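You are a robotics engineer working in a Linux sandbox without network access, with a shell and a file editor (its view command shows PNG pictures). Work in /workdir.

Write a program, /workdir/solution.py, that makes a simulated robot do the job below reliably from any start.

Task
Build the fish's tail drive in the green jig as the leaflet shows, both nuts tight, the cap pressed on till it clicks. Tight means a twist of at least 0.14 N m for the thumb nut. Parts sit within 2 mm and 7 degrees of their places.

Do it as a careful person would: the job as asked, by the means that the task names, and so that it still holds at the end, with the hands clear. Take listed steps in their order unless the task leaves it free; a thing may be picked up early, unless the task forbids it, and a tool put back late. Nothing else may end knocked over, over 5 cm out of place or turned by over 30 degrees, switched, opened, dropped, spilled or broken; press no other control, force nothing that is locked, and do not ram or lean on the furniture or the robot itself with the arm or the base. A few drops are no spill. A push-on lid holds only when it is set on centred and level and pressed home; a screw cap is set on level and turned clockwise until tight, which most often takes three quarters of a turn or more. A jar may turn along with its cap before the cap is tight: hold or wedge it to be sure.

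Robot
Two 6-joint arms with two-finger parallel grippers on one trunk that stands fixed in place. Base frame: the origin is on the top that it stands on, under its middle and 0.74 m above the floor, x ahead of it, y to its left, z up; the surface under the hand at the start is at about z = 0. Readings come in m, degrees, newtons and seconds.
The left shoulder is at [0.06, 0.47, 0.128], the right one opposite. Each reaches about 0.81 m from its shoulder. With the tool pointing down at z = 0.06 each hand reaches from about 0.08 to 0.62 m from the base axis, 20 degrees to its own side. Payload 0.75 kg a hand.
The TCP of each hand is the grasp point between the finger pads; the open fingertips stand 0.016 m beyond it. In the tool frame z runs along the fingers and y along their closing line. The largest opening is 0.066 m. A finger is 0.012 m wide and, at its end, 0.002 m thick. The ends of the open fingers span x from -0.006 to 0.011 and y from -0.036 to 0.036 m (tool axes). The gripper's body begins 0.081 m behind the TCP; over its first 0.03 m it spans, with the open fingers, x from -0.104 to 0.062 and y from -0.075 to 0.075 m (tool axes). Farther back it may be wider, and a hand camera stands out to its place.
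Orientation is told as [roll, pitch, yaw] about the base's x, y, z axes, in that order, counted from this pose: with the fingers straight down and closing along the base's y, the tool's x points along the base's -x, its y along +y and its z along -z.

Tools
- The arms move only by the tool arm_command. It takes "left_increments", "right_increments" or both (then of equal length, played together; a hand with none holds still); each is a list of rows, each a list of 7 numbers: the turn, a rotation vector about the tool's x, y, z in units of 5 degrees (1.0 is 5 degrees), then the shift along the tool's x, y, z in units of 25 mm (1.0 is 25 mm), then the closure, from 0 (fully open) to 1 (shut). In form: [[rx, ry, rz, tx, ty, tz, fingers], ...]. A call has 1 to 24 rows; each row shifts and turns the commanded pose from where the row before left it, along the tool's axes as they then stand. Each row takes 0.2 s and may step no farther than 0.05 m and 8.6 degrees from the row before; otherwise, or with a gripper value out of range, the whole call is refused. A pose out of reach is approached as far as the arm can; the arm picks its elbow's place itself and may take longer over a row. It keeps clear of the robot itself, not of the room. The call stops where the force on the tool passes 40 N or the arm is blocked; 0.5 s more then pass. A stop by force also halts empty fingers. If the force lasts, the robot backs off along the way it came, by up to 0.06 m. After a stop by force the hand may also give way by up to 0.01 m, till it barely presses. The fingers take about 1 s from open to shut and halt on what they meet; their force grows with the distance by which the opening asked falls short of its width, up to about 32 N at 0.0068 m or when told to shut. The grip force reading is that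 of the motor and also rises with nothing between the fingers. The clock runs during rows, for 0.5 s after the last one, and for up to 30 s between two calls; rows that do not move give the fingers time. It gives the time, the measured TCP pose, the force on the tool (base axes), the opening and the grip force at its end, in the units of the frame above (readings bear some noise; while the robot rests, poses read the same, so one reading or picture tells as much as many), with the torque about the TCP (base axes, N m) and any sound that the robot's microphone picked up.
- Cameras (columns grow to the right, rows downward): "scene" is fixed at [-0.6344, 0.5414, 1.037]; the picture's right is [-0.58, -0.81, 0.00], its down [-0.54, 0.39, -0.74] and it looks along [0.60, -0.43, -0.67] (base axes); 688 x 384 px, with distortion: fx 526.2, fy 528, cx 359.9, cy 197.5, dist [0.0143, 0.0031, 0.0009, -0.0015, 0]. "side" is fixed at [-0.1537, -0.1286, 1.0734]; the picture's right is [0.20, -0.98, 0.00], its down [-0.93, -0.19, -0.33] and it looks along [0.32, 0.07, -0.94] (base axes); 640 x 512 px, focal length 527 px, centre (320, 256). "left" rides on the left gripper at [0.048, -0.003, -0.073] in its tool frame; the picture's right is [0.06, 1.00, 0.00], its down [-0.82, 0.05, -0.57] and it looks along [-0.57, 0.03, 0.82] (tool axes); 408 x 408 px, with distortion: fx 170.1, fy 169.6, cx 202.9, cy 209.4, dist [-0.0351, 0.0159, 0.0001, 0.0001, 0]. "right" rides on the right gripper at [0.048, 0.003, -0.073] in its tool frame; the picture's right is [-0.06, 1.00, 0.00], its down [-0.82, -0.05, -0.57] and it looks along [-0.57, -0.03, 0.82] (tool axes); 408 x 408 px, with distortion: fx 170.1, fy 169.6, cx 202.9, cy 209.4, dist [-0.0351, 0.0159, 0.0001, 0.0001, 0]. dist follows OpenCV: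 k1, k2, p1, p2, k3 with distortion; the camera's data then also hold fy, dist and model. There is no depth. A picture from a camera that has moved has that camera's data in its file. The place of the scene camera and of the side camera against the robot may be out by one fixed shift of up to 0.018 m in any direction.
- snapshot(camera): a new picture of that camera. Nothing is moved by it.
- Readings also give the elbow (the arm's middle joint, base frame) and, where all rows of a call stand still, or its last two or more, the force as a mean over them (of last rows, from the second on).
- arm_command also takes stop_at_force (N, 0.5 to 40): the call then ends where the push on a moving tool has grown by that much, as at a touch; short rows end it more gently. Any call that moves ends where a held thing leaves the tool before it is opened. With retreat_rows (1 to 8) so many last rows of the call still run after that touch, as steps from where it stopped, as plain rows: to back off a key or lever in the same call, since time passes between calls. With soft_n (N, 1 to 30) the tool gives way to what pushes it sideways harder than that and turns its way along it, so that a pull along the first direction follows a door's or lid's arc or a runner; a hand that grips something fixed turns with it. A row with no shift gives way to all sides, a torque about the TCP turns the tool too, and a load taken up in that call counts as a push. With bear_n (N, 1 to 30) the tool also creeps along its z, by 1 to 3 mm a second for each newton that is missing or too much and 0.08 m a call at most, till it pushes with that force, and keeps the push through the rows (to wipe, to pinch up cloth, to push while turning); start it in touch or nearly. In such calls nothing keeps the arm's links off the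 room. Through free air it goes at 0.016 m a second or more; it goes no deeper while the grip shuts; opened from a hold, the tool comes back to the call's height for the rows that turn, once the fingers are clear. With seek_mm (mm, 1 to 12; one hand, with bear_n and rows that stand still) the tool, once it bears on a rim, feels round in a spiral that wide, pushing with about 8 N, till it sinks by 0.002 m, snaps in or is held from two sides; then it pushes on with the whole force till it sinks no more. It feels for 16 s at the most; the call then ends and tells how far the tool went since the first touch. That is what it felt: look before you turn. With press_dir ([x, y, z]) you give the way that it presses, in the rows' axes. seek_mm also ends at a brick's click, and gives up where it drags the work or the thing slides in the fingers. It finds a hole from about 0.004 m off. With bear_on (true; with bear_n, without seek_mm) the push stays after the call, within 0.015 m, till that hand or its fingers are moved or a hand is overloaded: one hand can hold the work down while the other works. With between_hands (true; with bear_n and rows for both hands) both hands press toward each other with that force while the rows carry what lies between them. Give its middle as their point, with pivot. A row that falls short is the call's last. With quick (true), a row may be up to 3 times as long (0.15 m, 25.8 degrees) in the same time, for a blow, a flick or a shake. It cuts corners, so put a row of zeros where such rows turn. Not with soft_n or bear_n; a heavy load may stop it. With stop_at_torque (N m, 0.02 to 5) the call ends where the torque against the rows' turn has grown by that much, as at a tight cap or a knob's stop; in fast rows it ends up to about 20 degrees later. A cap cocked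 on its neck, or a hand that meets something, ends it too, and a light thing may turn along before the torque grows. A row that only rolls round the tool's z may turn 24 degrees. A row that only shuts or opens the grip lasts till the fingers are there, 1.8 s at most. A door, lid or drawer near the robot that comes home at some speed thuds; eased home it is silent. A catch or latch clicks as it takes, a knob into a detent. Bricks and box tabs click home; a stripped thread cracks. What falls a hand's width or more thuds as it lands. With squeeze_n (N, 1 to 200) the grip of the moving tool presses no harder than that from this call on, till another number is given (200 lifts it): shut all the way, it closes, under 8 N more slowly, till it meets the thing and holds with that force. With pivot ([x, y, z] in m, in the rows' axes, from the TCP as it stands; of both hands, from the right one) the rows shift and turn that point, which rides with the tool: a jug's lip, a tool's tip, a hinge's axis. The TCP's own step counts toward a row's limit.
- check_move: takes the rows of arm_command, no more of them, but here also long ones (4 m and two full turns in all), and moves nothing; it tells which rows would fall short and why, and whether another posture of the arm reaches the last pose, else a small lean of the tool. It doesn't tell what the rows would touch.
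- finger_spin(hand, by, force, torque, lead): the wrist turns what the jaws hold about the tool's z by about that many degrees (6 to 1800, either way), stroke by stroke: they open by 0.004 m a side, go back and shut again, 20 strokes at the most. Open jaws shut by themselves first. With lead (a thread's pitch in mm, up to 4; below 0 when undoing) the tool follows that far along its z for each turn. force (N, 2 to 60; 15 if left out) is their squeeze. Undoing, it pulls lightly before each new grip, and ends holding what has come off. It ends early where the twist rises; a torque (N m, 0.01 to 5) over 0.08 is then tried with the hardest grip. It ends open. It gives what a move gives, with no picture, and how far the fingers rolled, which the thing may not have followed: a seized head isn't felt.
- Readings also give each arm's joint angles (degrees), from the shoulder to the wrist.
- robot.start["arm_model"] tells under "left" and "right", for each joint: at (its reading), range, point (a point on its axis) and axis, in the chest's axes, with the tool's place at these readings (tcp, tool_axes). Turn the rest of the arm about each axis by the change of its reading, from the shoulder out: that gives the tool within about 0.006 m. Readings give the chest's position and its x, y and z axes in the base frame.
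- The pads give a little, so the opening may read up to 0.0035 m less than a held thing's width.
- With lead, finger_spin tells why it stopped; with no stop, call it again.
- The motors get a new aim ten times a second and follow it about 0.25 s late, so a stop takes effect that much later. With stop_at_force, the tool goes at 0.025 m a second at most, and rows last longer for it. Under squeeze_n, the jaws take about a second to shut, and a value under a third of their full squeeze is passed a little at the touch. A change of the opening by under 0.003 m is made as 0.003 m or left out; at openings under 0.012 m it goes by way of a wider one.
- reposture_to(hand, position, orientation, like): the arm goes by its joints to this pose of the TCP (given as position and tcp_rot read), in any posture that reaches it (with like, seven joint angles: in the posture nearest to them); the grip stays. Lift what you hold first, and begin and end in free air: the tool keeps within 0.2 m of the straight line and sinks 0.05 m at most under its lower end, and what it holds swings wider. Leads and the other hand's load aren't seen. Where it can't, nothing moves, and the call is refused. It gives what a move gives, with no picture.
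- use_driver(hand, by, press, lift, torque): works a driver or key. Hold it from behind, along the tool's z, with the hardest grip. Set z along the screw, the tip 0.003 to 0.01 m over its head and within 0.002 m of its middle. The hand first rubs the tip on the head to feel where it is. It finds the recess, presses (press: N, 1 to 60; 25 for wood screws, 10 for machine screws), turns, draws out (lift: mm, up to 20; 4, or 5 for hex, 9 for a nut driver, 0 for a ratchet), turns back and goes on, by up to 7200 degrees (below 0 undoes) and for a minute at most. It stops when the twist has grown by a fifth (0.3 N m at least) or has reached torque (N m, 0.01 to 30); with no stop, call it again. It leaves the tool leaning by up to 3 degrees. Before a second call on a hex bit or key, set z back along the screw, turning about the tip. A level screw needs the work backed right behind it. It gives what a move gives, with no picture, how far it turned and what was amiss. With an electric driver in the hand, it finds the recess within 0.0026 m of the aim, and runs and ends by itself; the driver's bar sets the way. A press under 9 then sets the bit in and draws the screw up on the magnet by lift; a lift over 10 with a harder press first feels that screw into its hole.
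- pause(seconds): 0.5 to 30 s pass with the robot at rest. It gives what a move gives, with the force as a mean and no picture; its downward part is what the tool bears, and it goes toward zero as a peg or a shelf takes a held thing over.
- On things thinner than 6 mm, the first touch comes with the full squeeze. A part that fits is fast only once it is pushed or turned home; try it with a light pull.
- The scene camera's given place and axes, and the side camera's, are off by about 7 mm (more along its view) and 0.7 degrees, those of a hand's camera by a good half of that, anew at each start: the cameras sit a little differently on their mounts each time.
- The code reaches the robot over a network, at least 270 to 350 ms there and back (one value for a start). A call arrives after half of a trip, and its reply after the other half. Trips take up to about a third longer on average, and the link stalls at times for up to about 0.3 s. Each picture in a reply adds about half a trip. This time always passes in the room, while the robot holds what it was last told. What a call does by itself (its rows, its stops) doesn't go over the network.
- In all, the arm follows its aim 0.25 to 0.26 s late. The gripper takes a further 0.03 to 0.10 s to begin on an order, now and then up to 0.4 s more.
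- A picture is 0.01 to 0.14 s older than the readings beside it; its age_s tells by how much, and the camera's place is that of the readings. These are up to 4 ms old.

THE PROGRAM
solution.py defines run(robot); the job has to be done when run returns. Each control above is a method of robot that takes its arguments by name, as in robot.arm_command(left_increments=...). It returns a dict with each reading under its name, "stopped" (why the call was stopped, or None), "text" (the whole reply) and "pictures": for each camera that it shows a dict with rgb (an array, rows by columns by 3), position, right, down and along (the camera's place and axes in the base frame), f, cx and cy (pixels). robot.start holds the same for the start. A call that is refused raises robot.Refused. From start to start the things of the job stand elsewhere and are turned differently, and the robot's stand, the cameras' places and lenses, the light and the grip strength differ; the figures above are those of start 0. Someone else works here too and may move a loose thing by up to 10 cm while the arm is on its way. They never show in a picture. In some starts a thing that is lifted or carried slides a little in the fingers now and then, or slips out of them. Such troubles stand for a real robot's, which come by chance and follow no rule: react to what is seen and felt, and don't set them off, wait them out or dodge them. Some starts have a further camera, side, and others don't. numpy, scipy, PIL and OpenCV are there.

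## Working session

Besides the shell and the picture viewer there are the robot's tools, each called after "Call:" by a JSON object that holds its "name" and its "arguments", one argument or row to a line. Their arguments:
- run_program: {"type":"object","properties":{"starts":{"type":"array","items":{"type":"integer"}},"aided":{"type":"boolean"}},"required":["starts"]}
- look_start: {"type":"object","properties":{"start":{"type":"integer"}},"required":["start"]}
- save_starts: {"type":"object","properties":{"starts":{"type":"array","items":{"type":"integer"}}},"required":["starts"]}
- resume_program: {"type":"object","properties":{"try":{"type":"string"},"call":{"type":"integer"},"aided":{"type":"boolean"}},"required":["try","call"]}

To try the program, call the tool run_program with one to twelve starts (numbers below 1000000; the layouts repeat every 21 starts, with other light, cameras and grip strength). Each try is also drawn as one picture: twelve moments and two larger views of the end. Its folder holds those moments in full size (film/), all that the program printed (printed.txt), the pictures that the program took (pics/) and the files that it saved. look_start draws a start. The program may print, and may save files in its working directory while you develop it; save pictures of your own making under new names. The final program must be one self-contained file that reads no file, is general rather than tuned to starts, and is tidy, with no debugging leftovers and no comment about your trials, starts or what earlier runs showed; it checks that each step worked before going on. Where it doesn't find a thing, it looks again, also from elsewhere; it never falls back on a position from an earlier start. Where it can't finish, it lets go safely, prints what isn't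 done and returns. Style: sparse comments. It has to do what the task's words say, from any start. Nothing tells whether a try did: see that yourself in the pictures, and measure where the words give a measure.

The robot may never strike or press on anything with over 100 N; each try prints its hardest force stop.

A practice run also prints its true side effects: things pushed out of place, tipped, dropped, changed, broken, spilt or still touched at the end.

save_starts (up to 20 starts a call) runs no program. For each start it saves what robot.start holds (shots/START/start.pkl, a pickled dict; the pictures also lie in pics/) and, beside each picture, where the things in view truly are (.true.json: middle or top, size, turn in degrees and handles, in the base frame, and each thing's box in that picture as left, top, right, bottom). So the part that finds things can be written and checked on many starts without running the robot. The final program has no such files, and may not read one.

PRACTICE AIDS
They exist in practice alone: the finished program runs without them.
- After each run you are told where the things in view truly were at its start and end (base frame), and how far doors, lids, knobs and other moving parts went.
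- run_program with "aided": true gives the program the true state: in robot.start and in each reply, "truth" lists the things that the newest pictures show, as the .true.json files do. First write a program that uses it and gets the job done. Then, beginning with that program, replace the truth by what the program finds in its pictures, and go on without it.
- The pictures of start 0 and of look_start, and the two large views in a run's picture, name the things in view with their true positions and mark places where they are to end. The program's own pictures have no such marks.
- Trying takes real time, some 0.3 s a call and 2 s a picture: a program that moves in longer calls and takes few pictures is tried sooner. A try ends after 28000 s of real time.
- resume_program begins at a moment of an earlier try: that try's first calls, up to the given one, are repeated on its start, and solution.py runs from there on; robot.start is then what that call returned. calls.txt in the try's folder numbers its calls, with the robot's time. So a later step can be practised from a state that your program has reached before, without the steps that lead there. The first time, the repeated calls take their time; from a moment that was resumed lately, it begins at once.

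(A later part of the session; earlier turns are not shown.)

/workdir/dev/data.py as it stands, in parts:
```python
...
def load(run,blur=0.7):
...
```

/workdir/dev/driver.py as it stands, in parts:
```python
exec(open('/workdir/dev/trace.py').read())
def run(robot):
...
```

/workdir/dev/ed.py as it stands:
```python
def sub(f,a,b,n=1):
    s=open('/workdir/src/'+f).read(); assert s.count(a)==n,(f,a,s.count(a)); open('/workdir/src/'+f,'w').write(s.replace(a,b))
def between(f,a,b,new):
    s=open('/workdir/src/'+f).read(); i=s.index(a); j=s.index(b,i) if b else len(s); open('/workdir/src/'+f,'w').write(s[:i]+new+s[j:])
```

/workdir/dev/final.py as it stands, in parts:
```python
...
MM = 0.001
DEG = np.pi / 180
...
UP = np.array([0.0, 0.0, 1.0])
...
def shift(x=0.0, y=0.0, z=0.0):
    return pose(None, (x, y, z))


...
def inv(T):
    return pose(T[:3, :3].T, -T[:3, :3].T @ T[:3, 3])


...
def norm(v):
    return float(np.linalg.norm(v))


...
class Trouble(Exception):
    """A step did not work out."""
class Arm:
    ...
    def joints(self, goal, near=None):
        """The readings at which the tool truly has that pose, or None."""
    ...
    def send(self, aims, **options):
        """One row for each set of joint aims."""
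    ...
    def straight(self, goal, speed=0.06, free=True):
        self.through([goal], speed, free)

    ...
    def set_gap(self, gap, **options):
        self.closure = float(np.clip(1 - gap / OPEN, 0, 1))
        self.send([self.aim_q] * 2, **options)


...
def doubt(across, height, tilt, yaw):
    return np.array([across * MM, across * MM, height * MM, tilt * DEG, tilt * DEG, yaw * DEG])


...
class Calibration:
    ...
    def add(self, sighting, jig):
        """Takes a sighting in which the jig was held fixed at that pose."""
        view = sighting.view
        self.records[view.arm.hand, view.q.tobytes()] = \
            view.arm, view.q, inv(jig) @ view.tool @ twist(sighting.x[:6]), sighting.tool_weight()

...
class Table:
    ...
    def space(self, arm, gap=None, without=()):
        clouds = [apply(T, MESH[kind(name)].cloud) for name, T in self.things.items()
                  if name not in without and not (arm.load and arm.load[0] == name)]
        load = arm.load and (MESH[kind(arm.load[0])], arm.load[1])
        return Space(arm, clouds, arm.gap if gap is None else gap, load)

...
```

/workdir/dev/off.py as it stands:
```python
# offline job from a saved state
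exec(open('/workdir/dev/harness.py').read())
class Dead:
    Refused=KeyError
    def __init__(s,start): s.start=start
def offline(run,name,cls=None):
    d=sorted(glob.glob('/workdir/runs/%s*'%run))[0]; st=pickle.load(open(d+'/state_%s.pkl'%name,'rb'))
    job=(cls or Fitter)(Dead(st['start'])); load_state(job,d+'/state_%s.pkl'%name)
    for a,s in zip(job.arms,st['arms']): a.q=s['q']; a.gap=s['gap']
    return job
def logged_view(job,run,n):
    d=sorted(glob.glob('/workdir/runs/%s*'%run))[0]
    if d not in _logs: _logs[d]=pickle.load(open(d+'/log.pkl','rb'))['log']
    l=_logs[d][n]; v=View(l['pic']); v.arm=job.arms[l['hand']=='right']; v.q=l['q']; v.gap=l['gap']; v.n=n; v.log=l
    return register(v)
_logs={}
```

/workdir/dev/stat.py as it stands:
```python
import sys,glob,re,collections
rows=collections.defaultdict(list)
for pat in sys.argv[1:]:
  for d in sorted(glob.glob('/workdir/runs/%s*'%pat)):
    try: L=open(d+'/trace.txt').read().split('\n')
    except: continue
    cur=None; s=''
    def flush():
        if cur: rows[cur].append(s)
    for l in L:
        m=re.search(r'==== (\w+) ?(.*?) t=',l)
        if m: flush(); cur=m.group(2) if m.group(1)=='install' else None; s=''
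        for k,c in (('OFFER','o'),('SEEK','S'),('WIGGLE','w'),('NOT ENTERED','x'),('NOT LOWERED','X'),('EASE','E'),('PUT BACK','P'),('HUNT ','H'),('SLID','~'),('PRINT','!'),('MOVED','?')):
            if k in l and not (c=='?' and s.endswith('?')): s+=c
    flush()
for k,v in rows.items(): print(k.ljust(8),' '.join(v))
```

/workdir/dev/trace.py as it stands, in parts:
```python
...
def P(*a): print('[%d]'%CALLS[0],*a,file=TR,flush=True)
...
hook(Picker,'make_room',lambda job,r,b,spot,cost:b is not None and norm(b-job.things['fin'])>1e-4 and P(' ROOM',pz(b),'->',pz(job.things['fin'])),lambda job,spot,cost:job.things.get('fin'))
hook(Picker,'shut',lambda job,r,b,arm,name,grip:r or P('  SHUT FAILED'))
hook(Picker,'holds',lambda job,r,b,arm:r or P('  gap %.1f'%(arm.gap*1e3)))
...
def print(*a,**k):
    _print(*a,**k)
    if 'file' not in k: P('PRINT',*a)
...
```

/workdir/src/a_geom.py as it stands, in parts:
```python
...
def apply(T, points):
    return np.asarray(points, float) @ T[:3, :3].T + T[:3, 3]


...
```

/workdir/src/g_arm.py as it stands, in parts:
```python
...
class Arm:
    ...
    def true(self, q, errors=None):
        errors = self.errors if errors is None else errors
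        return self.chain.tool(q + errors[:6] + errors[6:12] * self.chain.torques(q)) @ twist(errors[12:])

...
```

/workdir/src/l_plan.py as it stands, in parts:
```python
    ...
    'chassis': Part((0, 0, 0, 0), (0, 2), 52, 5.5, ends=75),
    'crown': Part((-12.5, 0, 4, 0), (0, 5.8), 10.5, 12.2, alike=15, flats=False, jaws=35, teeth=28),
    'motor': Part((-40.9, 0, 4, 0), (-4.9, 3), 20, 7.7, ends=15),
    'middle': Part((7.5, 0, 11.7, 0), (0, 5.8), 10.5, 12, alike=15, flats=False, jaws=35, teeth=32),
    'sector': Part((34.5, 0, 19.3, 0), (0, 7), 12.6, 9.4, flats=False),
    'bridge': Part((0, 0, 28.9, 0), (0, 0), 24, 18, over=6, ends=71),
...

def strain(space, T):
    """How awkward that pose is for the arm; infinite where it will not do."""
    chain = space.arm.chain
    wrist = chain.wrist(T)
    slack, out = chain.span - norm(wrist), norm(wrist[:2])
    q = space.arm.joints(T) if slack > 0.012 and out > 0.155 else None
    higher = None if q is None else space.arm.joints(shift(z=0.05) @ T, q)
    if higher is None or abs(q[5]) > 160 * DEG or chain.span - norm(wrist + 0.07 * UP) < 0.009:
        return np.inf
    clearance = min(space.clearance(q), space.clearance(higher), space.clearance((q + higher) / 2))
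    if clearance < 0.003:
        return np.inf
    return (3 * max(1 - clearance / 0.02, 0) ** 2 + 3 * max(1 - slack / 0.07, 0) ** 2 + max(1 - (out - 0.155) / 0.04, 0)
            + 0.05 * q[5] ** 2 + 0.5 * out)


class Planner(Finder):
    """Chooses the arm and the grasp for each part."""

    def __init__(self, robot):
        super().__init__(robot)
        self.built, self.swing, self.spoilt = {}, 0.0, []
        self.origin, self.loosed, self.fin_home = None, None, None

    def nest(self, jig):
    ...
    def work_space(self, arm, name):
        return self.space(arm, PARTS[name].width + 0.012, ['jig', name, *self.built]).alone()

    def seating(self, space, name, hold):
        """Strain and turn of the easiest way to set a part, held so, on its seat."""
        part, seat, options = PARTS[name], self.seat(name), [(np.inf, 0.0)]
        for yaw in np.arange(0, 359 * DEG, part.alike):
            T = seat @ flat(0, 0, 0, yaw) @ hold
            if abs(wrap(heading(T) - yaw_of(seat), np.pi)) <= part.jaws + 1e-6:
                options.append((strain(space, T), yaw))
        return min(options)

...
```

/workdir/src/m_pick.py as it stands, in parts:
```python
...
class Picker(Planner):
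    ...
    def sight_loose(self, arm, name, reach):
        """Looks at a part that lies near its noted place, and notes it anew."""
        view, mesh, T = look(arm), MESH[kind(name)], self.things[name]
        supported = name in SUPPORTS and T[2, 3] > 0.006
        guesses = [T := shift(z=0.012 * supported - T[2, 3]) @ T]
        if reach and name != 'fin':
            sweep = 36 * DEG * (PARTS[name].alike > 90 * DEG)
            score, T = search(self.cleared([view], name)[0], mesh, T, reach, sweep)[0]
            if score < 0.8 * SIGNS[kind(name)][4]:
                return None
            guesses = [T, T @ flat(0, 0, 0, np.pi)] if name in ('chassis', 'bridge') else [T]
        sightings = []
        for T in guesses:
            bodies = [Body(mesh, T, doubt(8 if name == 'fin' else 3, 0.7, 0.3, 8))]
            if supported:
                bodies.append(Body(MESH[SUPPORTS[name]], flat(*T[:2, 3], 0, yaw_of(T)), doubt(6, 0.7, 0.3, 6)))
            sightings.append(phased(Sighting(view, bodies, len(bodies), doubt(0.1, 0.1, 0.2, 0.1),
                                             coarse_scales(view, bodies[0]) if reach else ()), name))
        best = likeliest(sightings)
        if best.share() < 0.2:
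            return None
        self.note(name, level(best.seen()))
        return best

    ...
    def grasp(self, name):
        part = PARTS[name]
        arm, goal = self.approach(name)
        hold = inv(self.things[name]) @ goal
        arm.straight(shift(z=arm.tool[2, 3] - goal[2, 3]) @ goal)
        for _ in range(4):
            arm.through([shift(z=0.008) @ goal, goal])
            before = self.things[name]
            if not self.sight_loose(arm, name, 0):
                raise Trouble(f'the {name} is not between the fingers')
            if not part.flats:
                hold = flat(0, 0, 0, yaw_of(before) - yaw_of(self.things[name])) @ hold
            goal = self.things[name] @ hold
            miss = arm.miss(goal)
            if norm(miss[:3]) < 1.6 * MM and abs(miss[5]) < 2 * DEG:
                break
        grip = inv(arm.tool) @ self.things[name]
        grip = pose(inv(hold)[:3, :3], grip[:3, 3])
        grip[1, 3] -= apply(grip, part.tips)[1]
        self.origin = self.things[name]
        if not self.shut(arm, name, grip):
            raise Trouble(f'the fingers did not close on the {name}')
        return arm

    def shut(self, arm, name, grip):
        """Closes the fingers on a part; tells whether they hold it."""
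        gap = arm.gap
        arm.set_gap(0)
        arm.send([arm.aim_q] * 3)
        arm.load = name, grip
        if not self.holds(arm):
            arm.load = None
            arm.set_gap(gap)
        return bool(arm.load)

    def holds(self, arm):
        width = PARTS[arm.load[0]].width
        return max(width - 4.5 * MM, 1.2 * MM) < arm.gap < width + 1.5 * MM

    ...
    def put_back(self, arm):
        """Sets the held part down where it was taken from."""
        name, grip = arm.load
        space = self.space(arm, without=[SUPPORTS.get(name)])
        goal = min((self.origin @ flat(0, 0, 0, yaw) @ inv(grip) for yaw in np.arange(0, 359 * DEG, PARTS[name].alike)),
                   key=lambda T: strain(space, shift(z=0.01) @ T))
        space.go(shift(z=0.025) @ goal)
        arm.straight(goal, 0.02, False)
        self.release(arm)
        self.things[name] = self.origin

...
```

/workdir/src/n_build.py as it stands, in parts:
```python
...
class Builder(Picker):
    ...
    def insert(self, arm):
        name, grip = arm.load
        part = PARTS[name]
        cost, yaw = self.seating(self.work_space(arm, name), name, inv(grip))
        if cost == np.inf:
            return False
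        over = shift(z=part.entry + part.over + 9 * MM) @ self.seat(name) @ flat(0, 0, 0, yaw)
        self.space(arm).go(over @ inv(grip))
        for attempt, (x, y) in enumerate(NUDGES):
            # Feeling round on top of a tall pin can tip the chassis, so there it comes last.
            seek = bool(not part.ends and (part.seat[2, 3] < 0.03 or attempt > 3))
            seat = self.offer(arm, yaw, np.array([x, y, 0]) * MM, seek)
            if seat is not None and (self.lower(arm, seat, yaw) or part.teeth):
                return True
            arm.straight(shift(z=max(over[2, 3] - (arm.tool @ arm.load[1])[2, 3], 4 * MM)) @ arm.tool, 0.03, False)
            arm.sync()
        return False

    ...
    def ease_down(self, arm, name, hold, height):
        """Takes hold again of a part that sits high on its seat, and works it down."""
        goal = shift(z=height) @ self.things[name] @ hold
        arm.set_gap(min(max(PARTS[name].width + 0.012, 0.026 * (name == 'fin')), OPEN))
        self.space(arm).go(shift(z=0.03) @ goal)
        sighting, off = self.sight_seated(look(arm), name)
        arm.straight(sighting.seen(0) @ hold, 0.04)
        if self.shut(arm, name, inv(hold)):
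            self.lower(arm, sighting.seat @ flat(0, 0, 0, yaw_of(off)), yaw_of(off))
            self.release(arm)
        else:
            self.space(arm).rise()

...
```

```bash
cd /workdir; python - <<'E'
exec(open('dev/ed.py').read())
sub('l_plan.py',"(0, 5.8), 10.5","(0, 7.5), 10.5",2)
sub('l_plan.py',"(0, 7), 12.6","(0, 8), 12.6")
sub('m_pick.py',"doubt(8 if name == 'fin' else 3, 0.7, 0.3, 8)","doubt(8 if name == 'fin' else 3, 1, 0.3, 8)")
between('l_plan.py','def strain(','class Planner','''def strain(space, T, spare=1):
    """How awkward that pose is for the arm; infinite where it will not do, with that much room to spare."""
    chain = space.arm.chain
    wrist = chain.wrist(T)
    slack, out = chain.span - norm(wrist), norm(wrist[:2])
    q = space.arm.joints(T) if slack > 0.009 + 0.003 * spare and out > 0.15 + 0.005 * spare else None
    higher = None if q is None else space.arm.joints(shift(z=0.05) @ T, q)
    if higher is None or abs(q[5]) > (168 - 8 * spare) * DEG or chain.span - norm(wrist + 0.07 * UP) < 0.009 * spare:
        return np.inf
    clearance = min(space.clearance(q), space.clearance(higher), space.clearance((q + higher) / 2))
    if clearance < 0.0005 + 0.0025 * spare:
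        return np.inf
    return (3 * max(1 - clearance / 0.02, 0) ** 2 + 3 * max(1 - slack / 0.07, 0) ** 2 + max(1 - (out - 0.155) / 0.04, 0)
            + 0.05 * q[5] ** 2 + 0.5 * out)


''')
sub('l_plan.py','def seating(self, space, name, hold):','def seating(self, space, name, hold, spare=1):')
sub('l_plan.py','options.append((strain(space, T), yaw))','options.append((strain(space, T, spare), yaw))')
sub('l_plan.py','<= part.jaws + 1e-6:','<= part.jaws + (1 - spare) * 5 * DEG + 1e-6:')
sub('n_build.py','''        cost, yaw = self.seating(self.work_space(arm, name), name, inv(grip))
        if cost == np.inf:
            return False
''','''        options = (self.seating(self.work_space(arm, name), name, inv(grip), spare) for spare in (1, 0))
        yaw = next((yaw for cost, yaw in options if cost < np.inf), None)
        if yaw is None:
            return False
''')
sub('m_pick.py','key=lambda T: strain(space, shift(z=0.01) @ T))','key=lambda T: strain(space, shift(z=0.01) @ T, 0))')
sub('m_pick.py','''        hold = inv(self.things[name]) @ goal
        arm.straight(''','''        goal = shift(z=self.higher) @ goal
        hold = inv(self.things[name]) @ goal
        arm.straight(''')
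sub('m_pick.py','''        if not self.shut(arm, name, grip):
            raise Trouble(f'the fingers did not close on the {name}')
        return arm
''','''        gap = self.shut(arm, name, grip)
        if not arm.load:
            self.higher = np.clip(self.higher + 1.5 * MM * np.sign(gap - part.width), -1.5 * MM, 3 * MM)
            raise Trouble(f'the fingers did not close on the {name}')
        self.higher = 0.0
        return arm
''')
between('m_pick.py','    def shut(','    def holds','''    def shut(self, arm, name, grip):
        """Closes the fingers on a part, and opens them again unless they hold it; gives the gap that they reached."""
        opening = arm.gap
        arm.set_gap(0)
        arm.send([arm.aim_q] * 3)
        gap, arm.load = arm.gap, (name, grip)
        if not self.holds(arm):
            arm.load = None
            arm.set_gap(opening)
        return gap

''')
sub('n_build.py','''        if self.shut(arm, name, inv(hold)):
''','''        self.shut(arm, name, inv(hold))
        if arm.load:
''')
sub('l_plan.py','self.built, self.swing, self.spoilt = {}, 0.0, []','self.built, self.swing, self.spoilt, self.higher = {}, 0.0, [], 0.0')
s=open('dev/trace.py').read()
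s=s.replace("r or P('  SHUT FAILED')","arm.load or P('  SHUT FAILED')")
open('dev/trace.py','w').write(s)
E
cat > dev/lint.py <<'E'
import ast,builtins,glob,re
src=''.join(open(f).read() for f in sorted(glob.glob('/workdir/src/*.py'))); open('/workdir/dev/final.py','w').write(src)
import symtable
top=symtable.symtable(src,'f','exec'); G={s.get_name() for s in top.get_symbols() if s.is_assigned() or s.is_imported() or s.is_namespace()}|set(dir(builtins))
def walk(t):
    for s in t.get_symbols():
        if s.is_global() and s.is_referenced() and s.get_name() not in G: print('undefined',s.get_name(),'in',t.get_name())
        if t.get_type()=='function' and s.is_local() and not s.is_referenced() and s.get_name() not in('_','self','.0') and not any(s.get_name() in [x.get_name() for x in c.get_symbols() if x.is_free()] for c in t.get_children()): print('unused',s.get_name(),'in',t.get_name())
    for c in t.get_children(): walk(c)
walk(top)
tree=ast.parse(src); defs=set(); attrs=set()
for n in ast.walk(tree):
    if isinstance(n,(ast.FunctionDef,ast.ClassDef)): defs.add(n.name)
    if isinstance(n,ast.Attribute) and isinstance(n.ctx,ast.Store): defs.add(n.attr)
    if isinstance(n,ast.Attribute) and isinstance(n.ctx,ast.Load) and isinstance(n.value,ast.Name) and n.value.id in('self','arm','part','space','job','sighting','best','chain'): attrs.add(n.attr)
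print('unknown attrs',attrs-defs)
print('never used',[d for d in defs|(G-set(dir(builtins))) if len(re.findall(r'\b%s\b'%d,src))<2])
print('long lines',[i+1 for i,l in enumerate(src.split('\n')) if len(l)>120],'lines',src.count('\n'))
E
python dev/lint.py
```

```text
unused step in jacobian
unused x in lathe
unused y in lathe
unused n in lathe
unused terms in finish
unused side in finger_mesh
unused outline in along
unused section in fin_mesh
unused x in fin_mesh
unused y in upright
unused x in poses
unused placed in frame
unused T in equations
unused mask in genexpr
unused masses in torques
unused speed in paced
unused at in paced
unused mount in finger_poses
unused gap in finger_poses
unused eyes in poses
unused size in coarse_scales
unused count in blobs
unused weight in route
unused T in above
unused without in space
unused y in rows
unused views in find_fin
unused mesh in confirm
unused sweep in confirm
unused name in cleared
unused bodies in cleared
unused name in plan
unused cost in approach
unused pivot in slid
unused loose in slid
unused wanted in genexpr
unused without in works
unused grip in wiggle
unused angle in wiggle
unused there in wiggle
unknown attrs {'astype'}
never used ['force', 'ray']
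long lines [727, 1031, 1037, 1195, 1258, 1792, 1995, 2113] lines 2475
```

Call:
{"name": "run_program", "arguments": {
  "starts": [205,206],
  "aided": true
}}

```text
start 205: the program ran to its end; ended at 1557 s after 729 calls; force stops 0; side effects: none; picture: runs/057_start205/film.png
truly, at the start (base frame, m): drive chassis middle [0.107, 0.179, 0.024], turned 157.0 degrees; drive motor middle [0.088, 0.051, 0.008], turned -122.0 degrees; crown gear middle [0.334, -0.053, 0.008], turned 139.0 degrees; middle gear middle [-0.029, 0.167, 0.008], turned -127.0 degrees; sector gear middle [0.232, 0.1, 0.017], turned 1.0 degrees; gear bridge middle [0.079, -0.266, 0.015], turned -89.0 degrees; fin arm middle [0.261, -0.079, 0.011], turned 17.0 degrees; tail fin middle [0.21, -0.301, 0.095], turned 2.0 degrees; thumb nut middle [0.36, -0.169, 0.008], turned -78.0 degrees; thumb nut middle [0.126, -0.359, 0.008], turned -55.0 degrees; shaft cap middle [0.138, -0.227, 0.007], turned 122.0 degrees; leaflet middle [0.499, 0.044, 0.133], turned -87.0 degrees; fin stand middle [0.21, -0.301, 0.012], turned -88.0 degrees; bridge rest middle [0.079, -0.268, 0.006], turned -89.0 degrees
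truly, at the end (base frame, m): drive chassis middle [0.165, -0.05, 0.034], turned -90.0 degrees; drive motor middle [0.166, -0.009, 0.022], turned -90.0 degrees; crown gear middle [0.165, -0.037, 0.022], turned 153.0 degrees; middle gear middle [0.165, -0.057, 0.03], turned -168.0 degrees; sector gear middle [0.165, -0.082, 0.046], turned -89.0 degrees; gear bridge middle [0.165, -0.049, 0.042], turned -91.0 degrees; fin arm middle [0.165, -0.084, 0.058], turned -89.0 degrees; tail fin middle [0.165, -0.084, 0.137], turned -89.0 degrees; thumb nut middle [0.166, 0.021, 0.053], turned -154.0 degrees; thumb nut middle [0.165, -0.121, 0.053], turned -129.0 degrees; shaft cap middle [0.165, -0.084, 0.062], turned 40.0 degrees; fin stand middle [0.23, -0.336, 0.012], turned -86.0 degrees; bridge rest middle [0.079, -0.268, 0.006], turned -89.0 degrees
the fingers did not close on the middle; trying again
the left arm stopped: stopped in row 1 (left hand): the held thing left the tool; the commanded pose is now the measured one; trying again
finished

start 206: the program ran to its end; ended at 1506 s after 701 calls; force stops 0; side effects: none; picture: runs/057_start206/film.png
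truly, at the start (base frame, m): drive chassis middle [0.155, 0.216, 0.024], turned -81.0 degrees; drive motor middle [0.229, 0.084, 0.008], turned 77.0 degrees; crown gear middle [0.405, 0.19, 0.008], turned -82.0 degrees; middle gear middle [-0.007, 0.154, 0.008], turned 70.0 degrees; sector gear middle [0.292, 0.129, 0.017], turned 52.0 degrees; gear bridge middle [0.024, -0.17, 0.015], turned -66.0 degrees; fin arm middle [0.187, -0.34, 0.011], turned 170.0 degrees; tail fin middle [0.277, -0.372, 0.095], turned 14.0 degrees; thumb nut middle [0.304, -0.184, 0.008], turned 93.0 degrees; thumb nut middle [0.095, -0.308, 0.008], turned 18.0 degrees; shaft cap middle [0.23, -0.149, 0.007], turned -81.0 degrees; leaflet middle [0.475, -0.096, 0.133], turned -93.0 degrees; fin stand middle [0.277, -0.372, 0.012], turned -76.0 degrees; bridge rest middle [0.025, -0.172, 0.006], turned -66.0 degrees
truly, at the end (base frame, m): drive chassis middle [0.165, -0.05, 0.034], turned -90.0 degrees; drive motor middle [0.166, -0.008, 0.022], turned -90.0 degrees; crown gear middle [0.166, -0.037, 0.022], turned -51.0 degrees; middle gear middle [0.166, -0.057, 0.03], turned 92.0 degrees; sector gear middle [0.165, -0.082, 0.046], turned -88.0 degrees; gear bridge middle [0.165, -0.049, 0.042], turned -91.0 degrees; fin arm middle [0.165, -0.084, 0.058], turned 93.0 degrees; tail fin middle [0.166, -0.083, 0.137], turned -87.0 degrees; thumb nut middle [0.165, 0.021, 0.053], turned 106.0 degrees; thumb nut middle [0.165, -0.121, 0.053], turned 0.0 degrees; shaft cap middle [0.165, -0.084, 0.062], turned -153.0 degrees; fin stand middle [0.318, -0.362, 0.012], turned -76.0 degrees
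finished
```

```bash
cd /workdir; python dev/stat.py 057; awk '/install middle/,/install sector/' runs/057_start205/trace.txt | cut -c1-200; grep -h "ROOM\|====" runs/057*/trace.txt | cut -c1-150 | grep -A1 -B1 ROOM; tail -3 runs/057_start206/trace.txt | cut -c1-200;  grep "====" runs/057_start206/trace.txt | tail -1
```

```text
chassis  o ow
crown    o o
motor    o o
middle   ! o oS
sector   o ow
bridge   ow ow
nut 1    o o
nut 2    ?Ho? o
arm      o ?o
cap      o ~ow
fin      o o
[156] ==== install middle t=405 cpu 64 mem 379
[156] plan middle cost 0.6 left yaw 255 lean 0
[161]  loose middle pic 44 share 0.78 moved [ 0.8  0.6  0.5  0.   0.  -0.3] [-30.8 168.1   0.5] yaw -0.3 tilt 0.0 TRUTH [-29. 167.] yaw -127 tilt 0 z [ 0. 15.]
[165]  loose middle pic 45 share 0.71 moved [-0.1  0.4 -0.   0.   0.  -0. ] [-31.  168.6   0.5] yaw -0.3 tilt 0.0 TRUTH [-29. 167.] yaw -127 tilt 0 z [ 0. 15.]
[167]   gap 0.0
[168]   SHUT FAILED
[168] PRINT the fingers did not close on the middle; trying again
[169] ==== install middle t=434 cpu 65 mem 379
[169] plan middle cost 0.7 left yaw 270 lean 0
[173]  loose middle pic 46 share 0.79 moved [ 0.3 -0.3  0.1  0.   0.  -0.1] [-30.7 168.3   0.5] yaw -0.4 tilt 0.0 TRUTH [-29. 167.] yaw -127 tilt 0 z [ 0. 15.]
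[177]  loose middle pic 47 share 0.73 moved [0.1 0.2 0.1 0.  0.  0.1] [-30.5 168.5   0.7] yaw -0.3 tilt 0.0 TRUTH [-29. 167.] yaw -127 tilt 0 z [ 0. 15.]
[181]  held middle pic 48 share 0.57 change [ 0.3  0.7 -0.4  0.  -0.  -1.3 -1.3] gap 7.7 TRUTH [-30. 169.] yaw -140 tilt 0 z [24. 39.]
[185]   OFFER [0. 0.]
[186]  works middle pic 49 shares [0.48 0.66 0.63] tool [-0.9  1.1  0.1  0.1  0.2  0.1] first [ 0.1  0.1  0.   0.2 -0.   0.4 -0.8] off [ 0.5  2.1 20.8  0.4 -0.  60.3]
[187]    offset [ 0.8 14.8] xy [ 0.3 -0.7] F [ 1.7 -8.1  0.5]
[189]    offset [ 1.8 13.7] xy [-0.9  1.6] F [ 0.3 -2.9 -0.6]
[191]    offset [ 0.6 14.9] xy [-0.3 -0.5] F [  2.4 -14.9   1.9]
[192]    offset [1.  8.2] xy [-0.4 -0.9] F [  1.7 -12.5   0.3]
[194]  works middle pic 50 shares [-0.03  0.64  0.62] tool [-1.1  1.6  0.1  0.4  0.2  0.3] first [-0.   0.1 -0.1 -0.2 -0.   0.5 -1.3] off [ 1.  -0.5  0.1 -0.3  0.  60.6]
[194]    offset [1.1 0.1] xy [-0.5 -1. ] F [-1.7  5.1 -1. ]
[201]  seated middle pic 51 shares [0.67 0.65 0.76] tool [ 0.2  0.8  0.2 -0.2 -0.1  0.1] off [-0.1  0.   0.4 -0.3  0.4 60.7] TRUTH [164. -58.] yaw -168 tilt 0 z [22. 37.]
[201]  CHECK middle 0.0 TRUTH [164. -58.] yaw -168 tilt 0 z [22. 37.]
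[201] STATE middle call 201 t=501
[201] ==== install sector t=501 cpu 74 mem 389
[330] ==== tighten nut 1 t=809 cpu 110 mem 389
[456]  ROOM [ 206. -300.   12.] yaw 90.0 tilt 0.0 -> [ 225.3 -339.3   12.7] yaw 93.2 tilt 0.0
[457] ==== install nut 2 t=1017 cpu 116 mem 389
--
[576] ==== install arm t=1230 cpu 120 mem 378
[596]  ROOM [ 278. -372.   12.] yaw 108.0 tilt 0.0 -> [ 317.2 -356.3   12. ] yaw 104.8 tilt 0.0
[625] ==== install cap t=1333 cpu 132 mem 403
[700]  CHECK fin 0.0 TRUTH [166. -83.] yaw 3 tilt 0 z [ 55. 220.]
[700] STATE fin call 700 t=1497
[700] END ok
[671] ==== install fin t=1430 cpu 140 mem 403
```

```bash
cd /workdir; grep -n "!!\|PRINT" runs/057_start205/trace.txt | cut -c1-200; awk '/install nut 2/,/tighten nut 2/' runs/057_start205/trace.txt | cut -c1-200;  sed -n 163,172p runs/057_start205/calls.txt; python - <<'E'
import pickle,numpy as np
np.set_printoptions(precision=2,suppress=True,linewidth=200)
exec(open('/workdir/dev/off.py').read())
L=pickle.load(open('/workdir/runs/057_start205/log.pkl','rb'))
job=offline('057_start205','motor')
for m in L['moves']:
    if 163<=m['call']<=181: print(m['call'],len(m['aims']),apply(job.arms[0].true(m['q']),[PAD,0,TIP])*1e3,m['force'])
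E
```

```text
58:[168] PRINT the fingers did not close on the middle; trying again
130:[327]    !!  stopped in row 1 (left hand): the held thing left the tool; the commanded pose is now the measured one
132:[327] PRINT the left arm stopped: stopped in row 1 (left hand): the held thing left the tool; the commanded pose is now the measured one; trying again
246:[693]    !! snap 
[457] ==== install nut 2 t=1017 cpu 116 mem 389
[457] plan nut 2 cost 3.2 right yaw 75 lean 16
[461]    ?? MOVED nut [ 126. -359.    8.] [ 142. -281.    8.] tilt 0
[462]  loose nut 2 NOT SEEN pic 80 TRUTH [ 142. -281.] yaw -54 tilt 0 z [ 0. 16.]
[462]  HUNT nut 2
[467]  HUNTED nut 2 [ 137.6 -282.9    0. ] yaw 0.0 tilt 0.0 TRUTH [ 142. -281.] yaw -54 tilt 0 z [ 0. 16.]
[467] plan nut 2 cost 0.6 right yaw 150 lean 0
[471]  loose nut 2 pic 83 share 0.48 moved [-0.  -0.  -0.1  0.   0.  -1.3] [ 137.6 -283.    -0.1] yaw -1.3 tilt 0.0 TRUTH [ 142. -281.] yaw -54 tilt 0 z [ 0. 16.]
[475]  loose nut 2 pic 84 share 0.45 moved [-0.2  0.1 -0.2  0.   0.   0.3] [ 137.4 -282.9   -0.2] yaw -1.0 tilt 0.0 TRUTH [ 142. -281.] yaw -54 tilt 0 z [ 0. 16.]
[479]  held nut 2 pic 85 share 0.59 change [-0.7  0.3  0.4  0.7  0.7  0.2  1.3] gap 19.8 TRUTH [ 142. -282.] yaw -54 tilt 0 z [25. 41.]
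[482]   OFFER [0. 0.]
[483]  works nut 2 pic 86 shares [0.59 0.69 0.77 0.79] tool [-0.1 -0.5  0.2 -0.3 -0.1 -0. ] first [ 0.3 -0.  -0.  -0.7 -1.1 -0.   0.7] off [-0.5 -0.1 15.1 -0.7 -0.8 15.5]
[484]    offset [0.6 9.6] xy [0.6 0.1] F [ 0.2 -2.1 -2.5]
[485]    ?? MOVED middle [164. -56.  33.] [165. -58.  30.] tilt 0
[485]    offset [0.6 2.1] xy [-0.2 -0.6] F [ 0.4  2.1 -0.1]
[487]  works nut 2 pic 87 shares [0.6  0.69 0.77 0.8 ] tool [-0.3 -0.4 -0.3 -0.3  0.2 -0.1] first [ 0.1  0.  -0.  -0.1 -0.1 -0.4  0.7] off [ 0.2  0.2  0.8 -0.2 -0.5 14.7]
[487]    offset [0.3 0.8] xy [ 0.2 -0.2] F [0.3 0.  2.9]
[493]  seated nut 2 pic 88 shares [0.86 0.79 0.83 0.78] tool [-0.7  0.4 -0.8  0.1  0.4 -0. ] off [-0.1  0.1  1.1 -0.4 -0.2 15.4] TRUTH [ 165. -121.] yaw -129 tilt 0 z [51. 67.]
[493]  CHECK nut 2 0.0 TRUTH [ 165. -121.] yaw -129 tilt 0 z [51. 67.]
[493] STATE nut2 call 493 t=1098
[493] ==== tighten nut 2 t=1098 cpu 128 mem 389
163 422.6 s arm_command
164 425.1 s arm_command
165 425.4 s snapshot
166 427.4 s arm_command
167 428.8 s arm_command
168 430.6 s arm_command
169 433.7 s arm_command
170 435.2 s arm_command
171 437.5 s arm_command
172 440.2 s arm_command
163 4 [-31.34 168.27  30.38] [ 0.3 -1.8 -1.7]
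164 8 [-31.15 168.27   8.77] [-1.2 -5.1  0.9]
166 2 [-31.15 168.48   8.67] [-0.5 -1.8 -0.2]
167 3 [-31.15 168.48   8.67] [-0.5 -2.7  0. ]
168 2 [-31.15 168.48   8.67] [-0.5 -2.4 -0.5]
169 11 [-30.86 169.96  67.3 ] [ 1.   3.2 -3.4]
170 2 [-30.96 169.85  67.5 ] [ 1.   3.7 -2.1]
171 7 [-31.6  168.87  68.59] [ 0.7  2.1 -2.5]
172 9 [-30.89 167.77  30.47] [-0.7 -0.9  0.6]
175 4 [-30.46 168.21  30.48] [-0.6 -1.7  0.8]
176 8 [-31.16 167.24   6.87] [-1.6 -2.1  0.2]
178 2 [-31.16 167.34   6.88] [-1.  -1.9  1.1]
179 3 [-31.06 167.34   6.88] [-1.3 -2.3 -1.1]
180 9 [-31.58 167.77  30.87] [-1.6 -3.4 -0.3]
```

```bash
cd /workdir; ls; wc -l src/*.py dev/final.py; cat solution.py; ls runs | tail -5
```

```text
dev
pics
runs
shots
solution.py
src
start0
tab.py
v
    86 src/a_geom.py
   107 src/b_mesh.py
   196 src/c_parts.py
   253 src/d_fit.py
   136 src/e_search.py
    81 src/f_chain.py
   215 src/g_arm.py
   196 src/h_sight.py
   144 src/i_space.py
   115 src/j_survey.py
   149 src/k_find.py
   115 src/l_plan.py
   263 src/m_pick.py
   233 src/n_build.py
   186 src/o_fasten.py
  2475 dev/final.py
  4950 total
exec(open('/workdir/dev/trace.py').read())
def run(robot):
    job=Fitter(Spy(robot))
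    guarded(job,job.build)
056_start202
056_start205
056_start206
057_start205
057_start206
```

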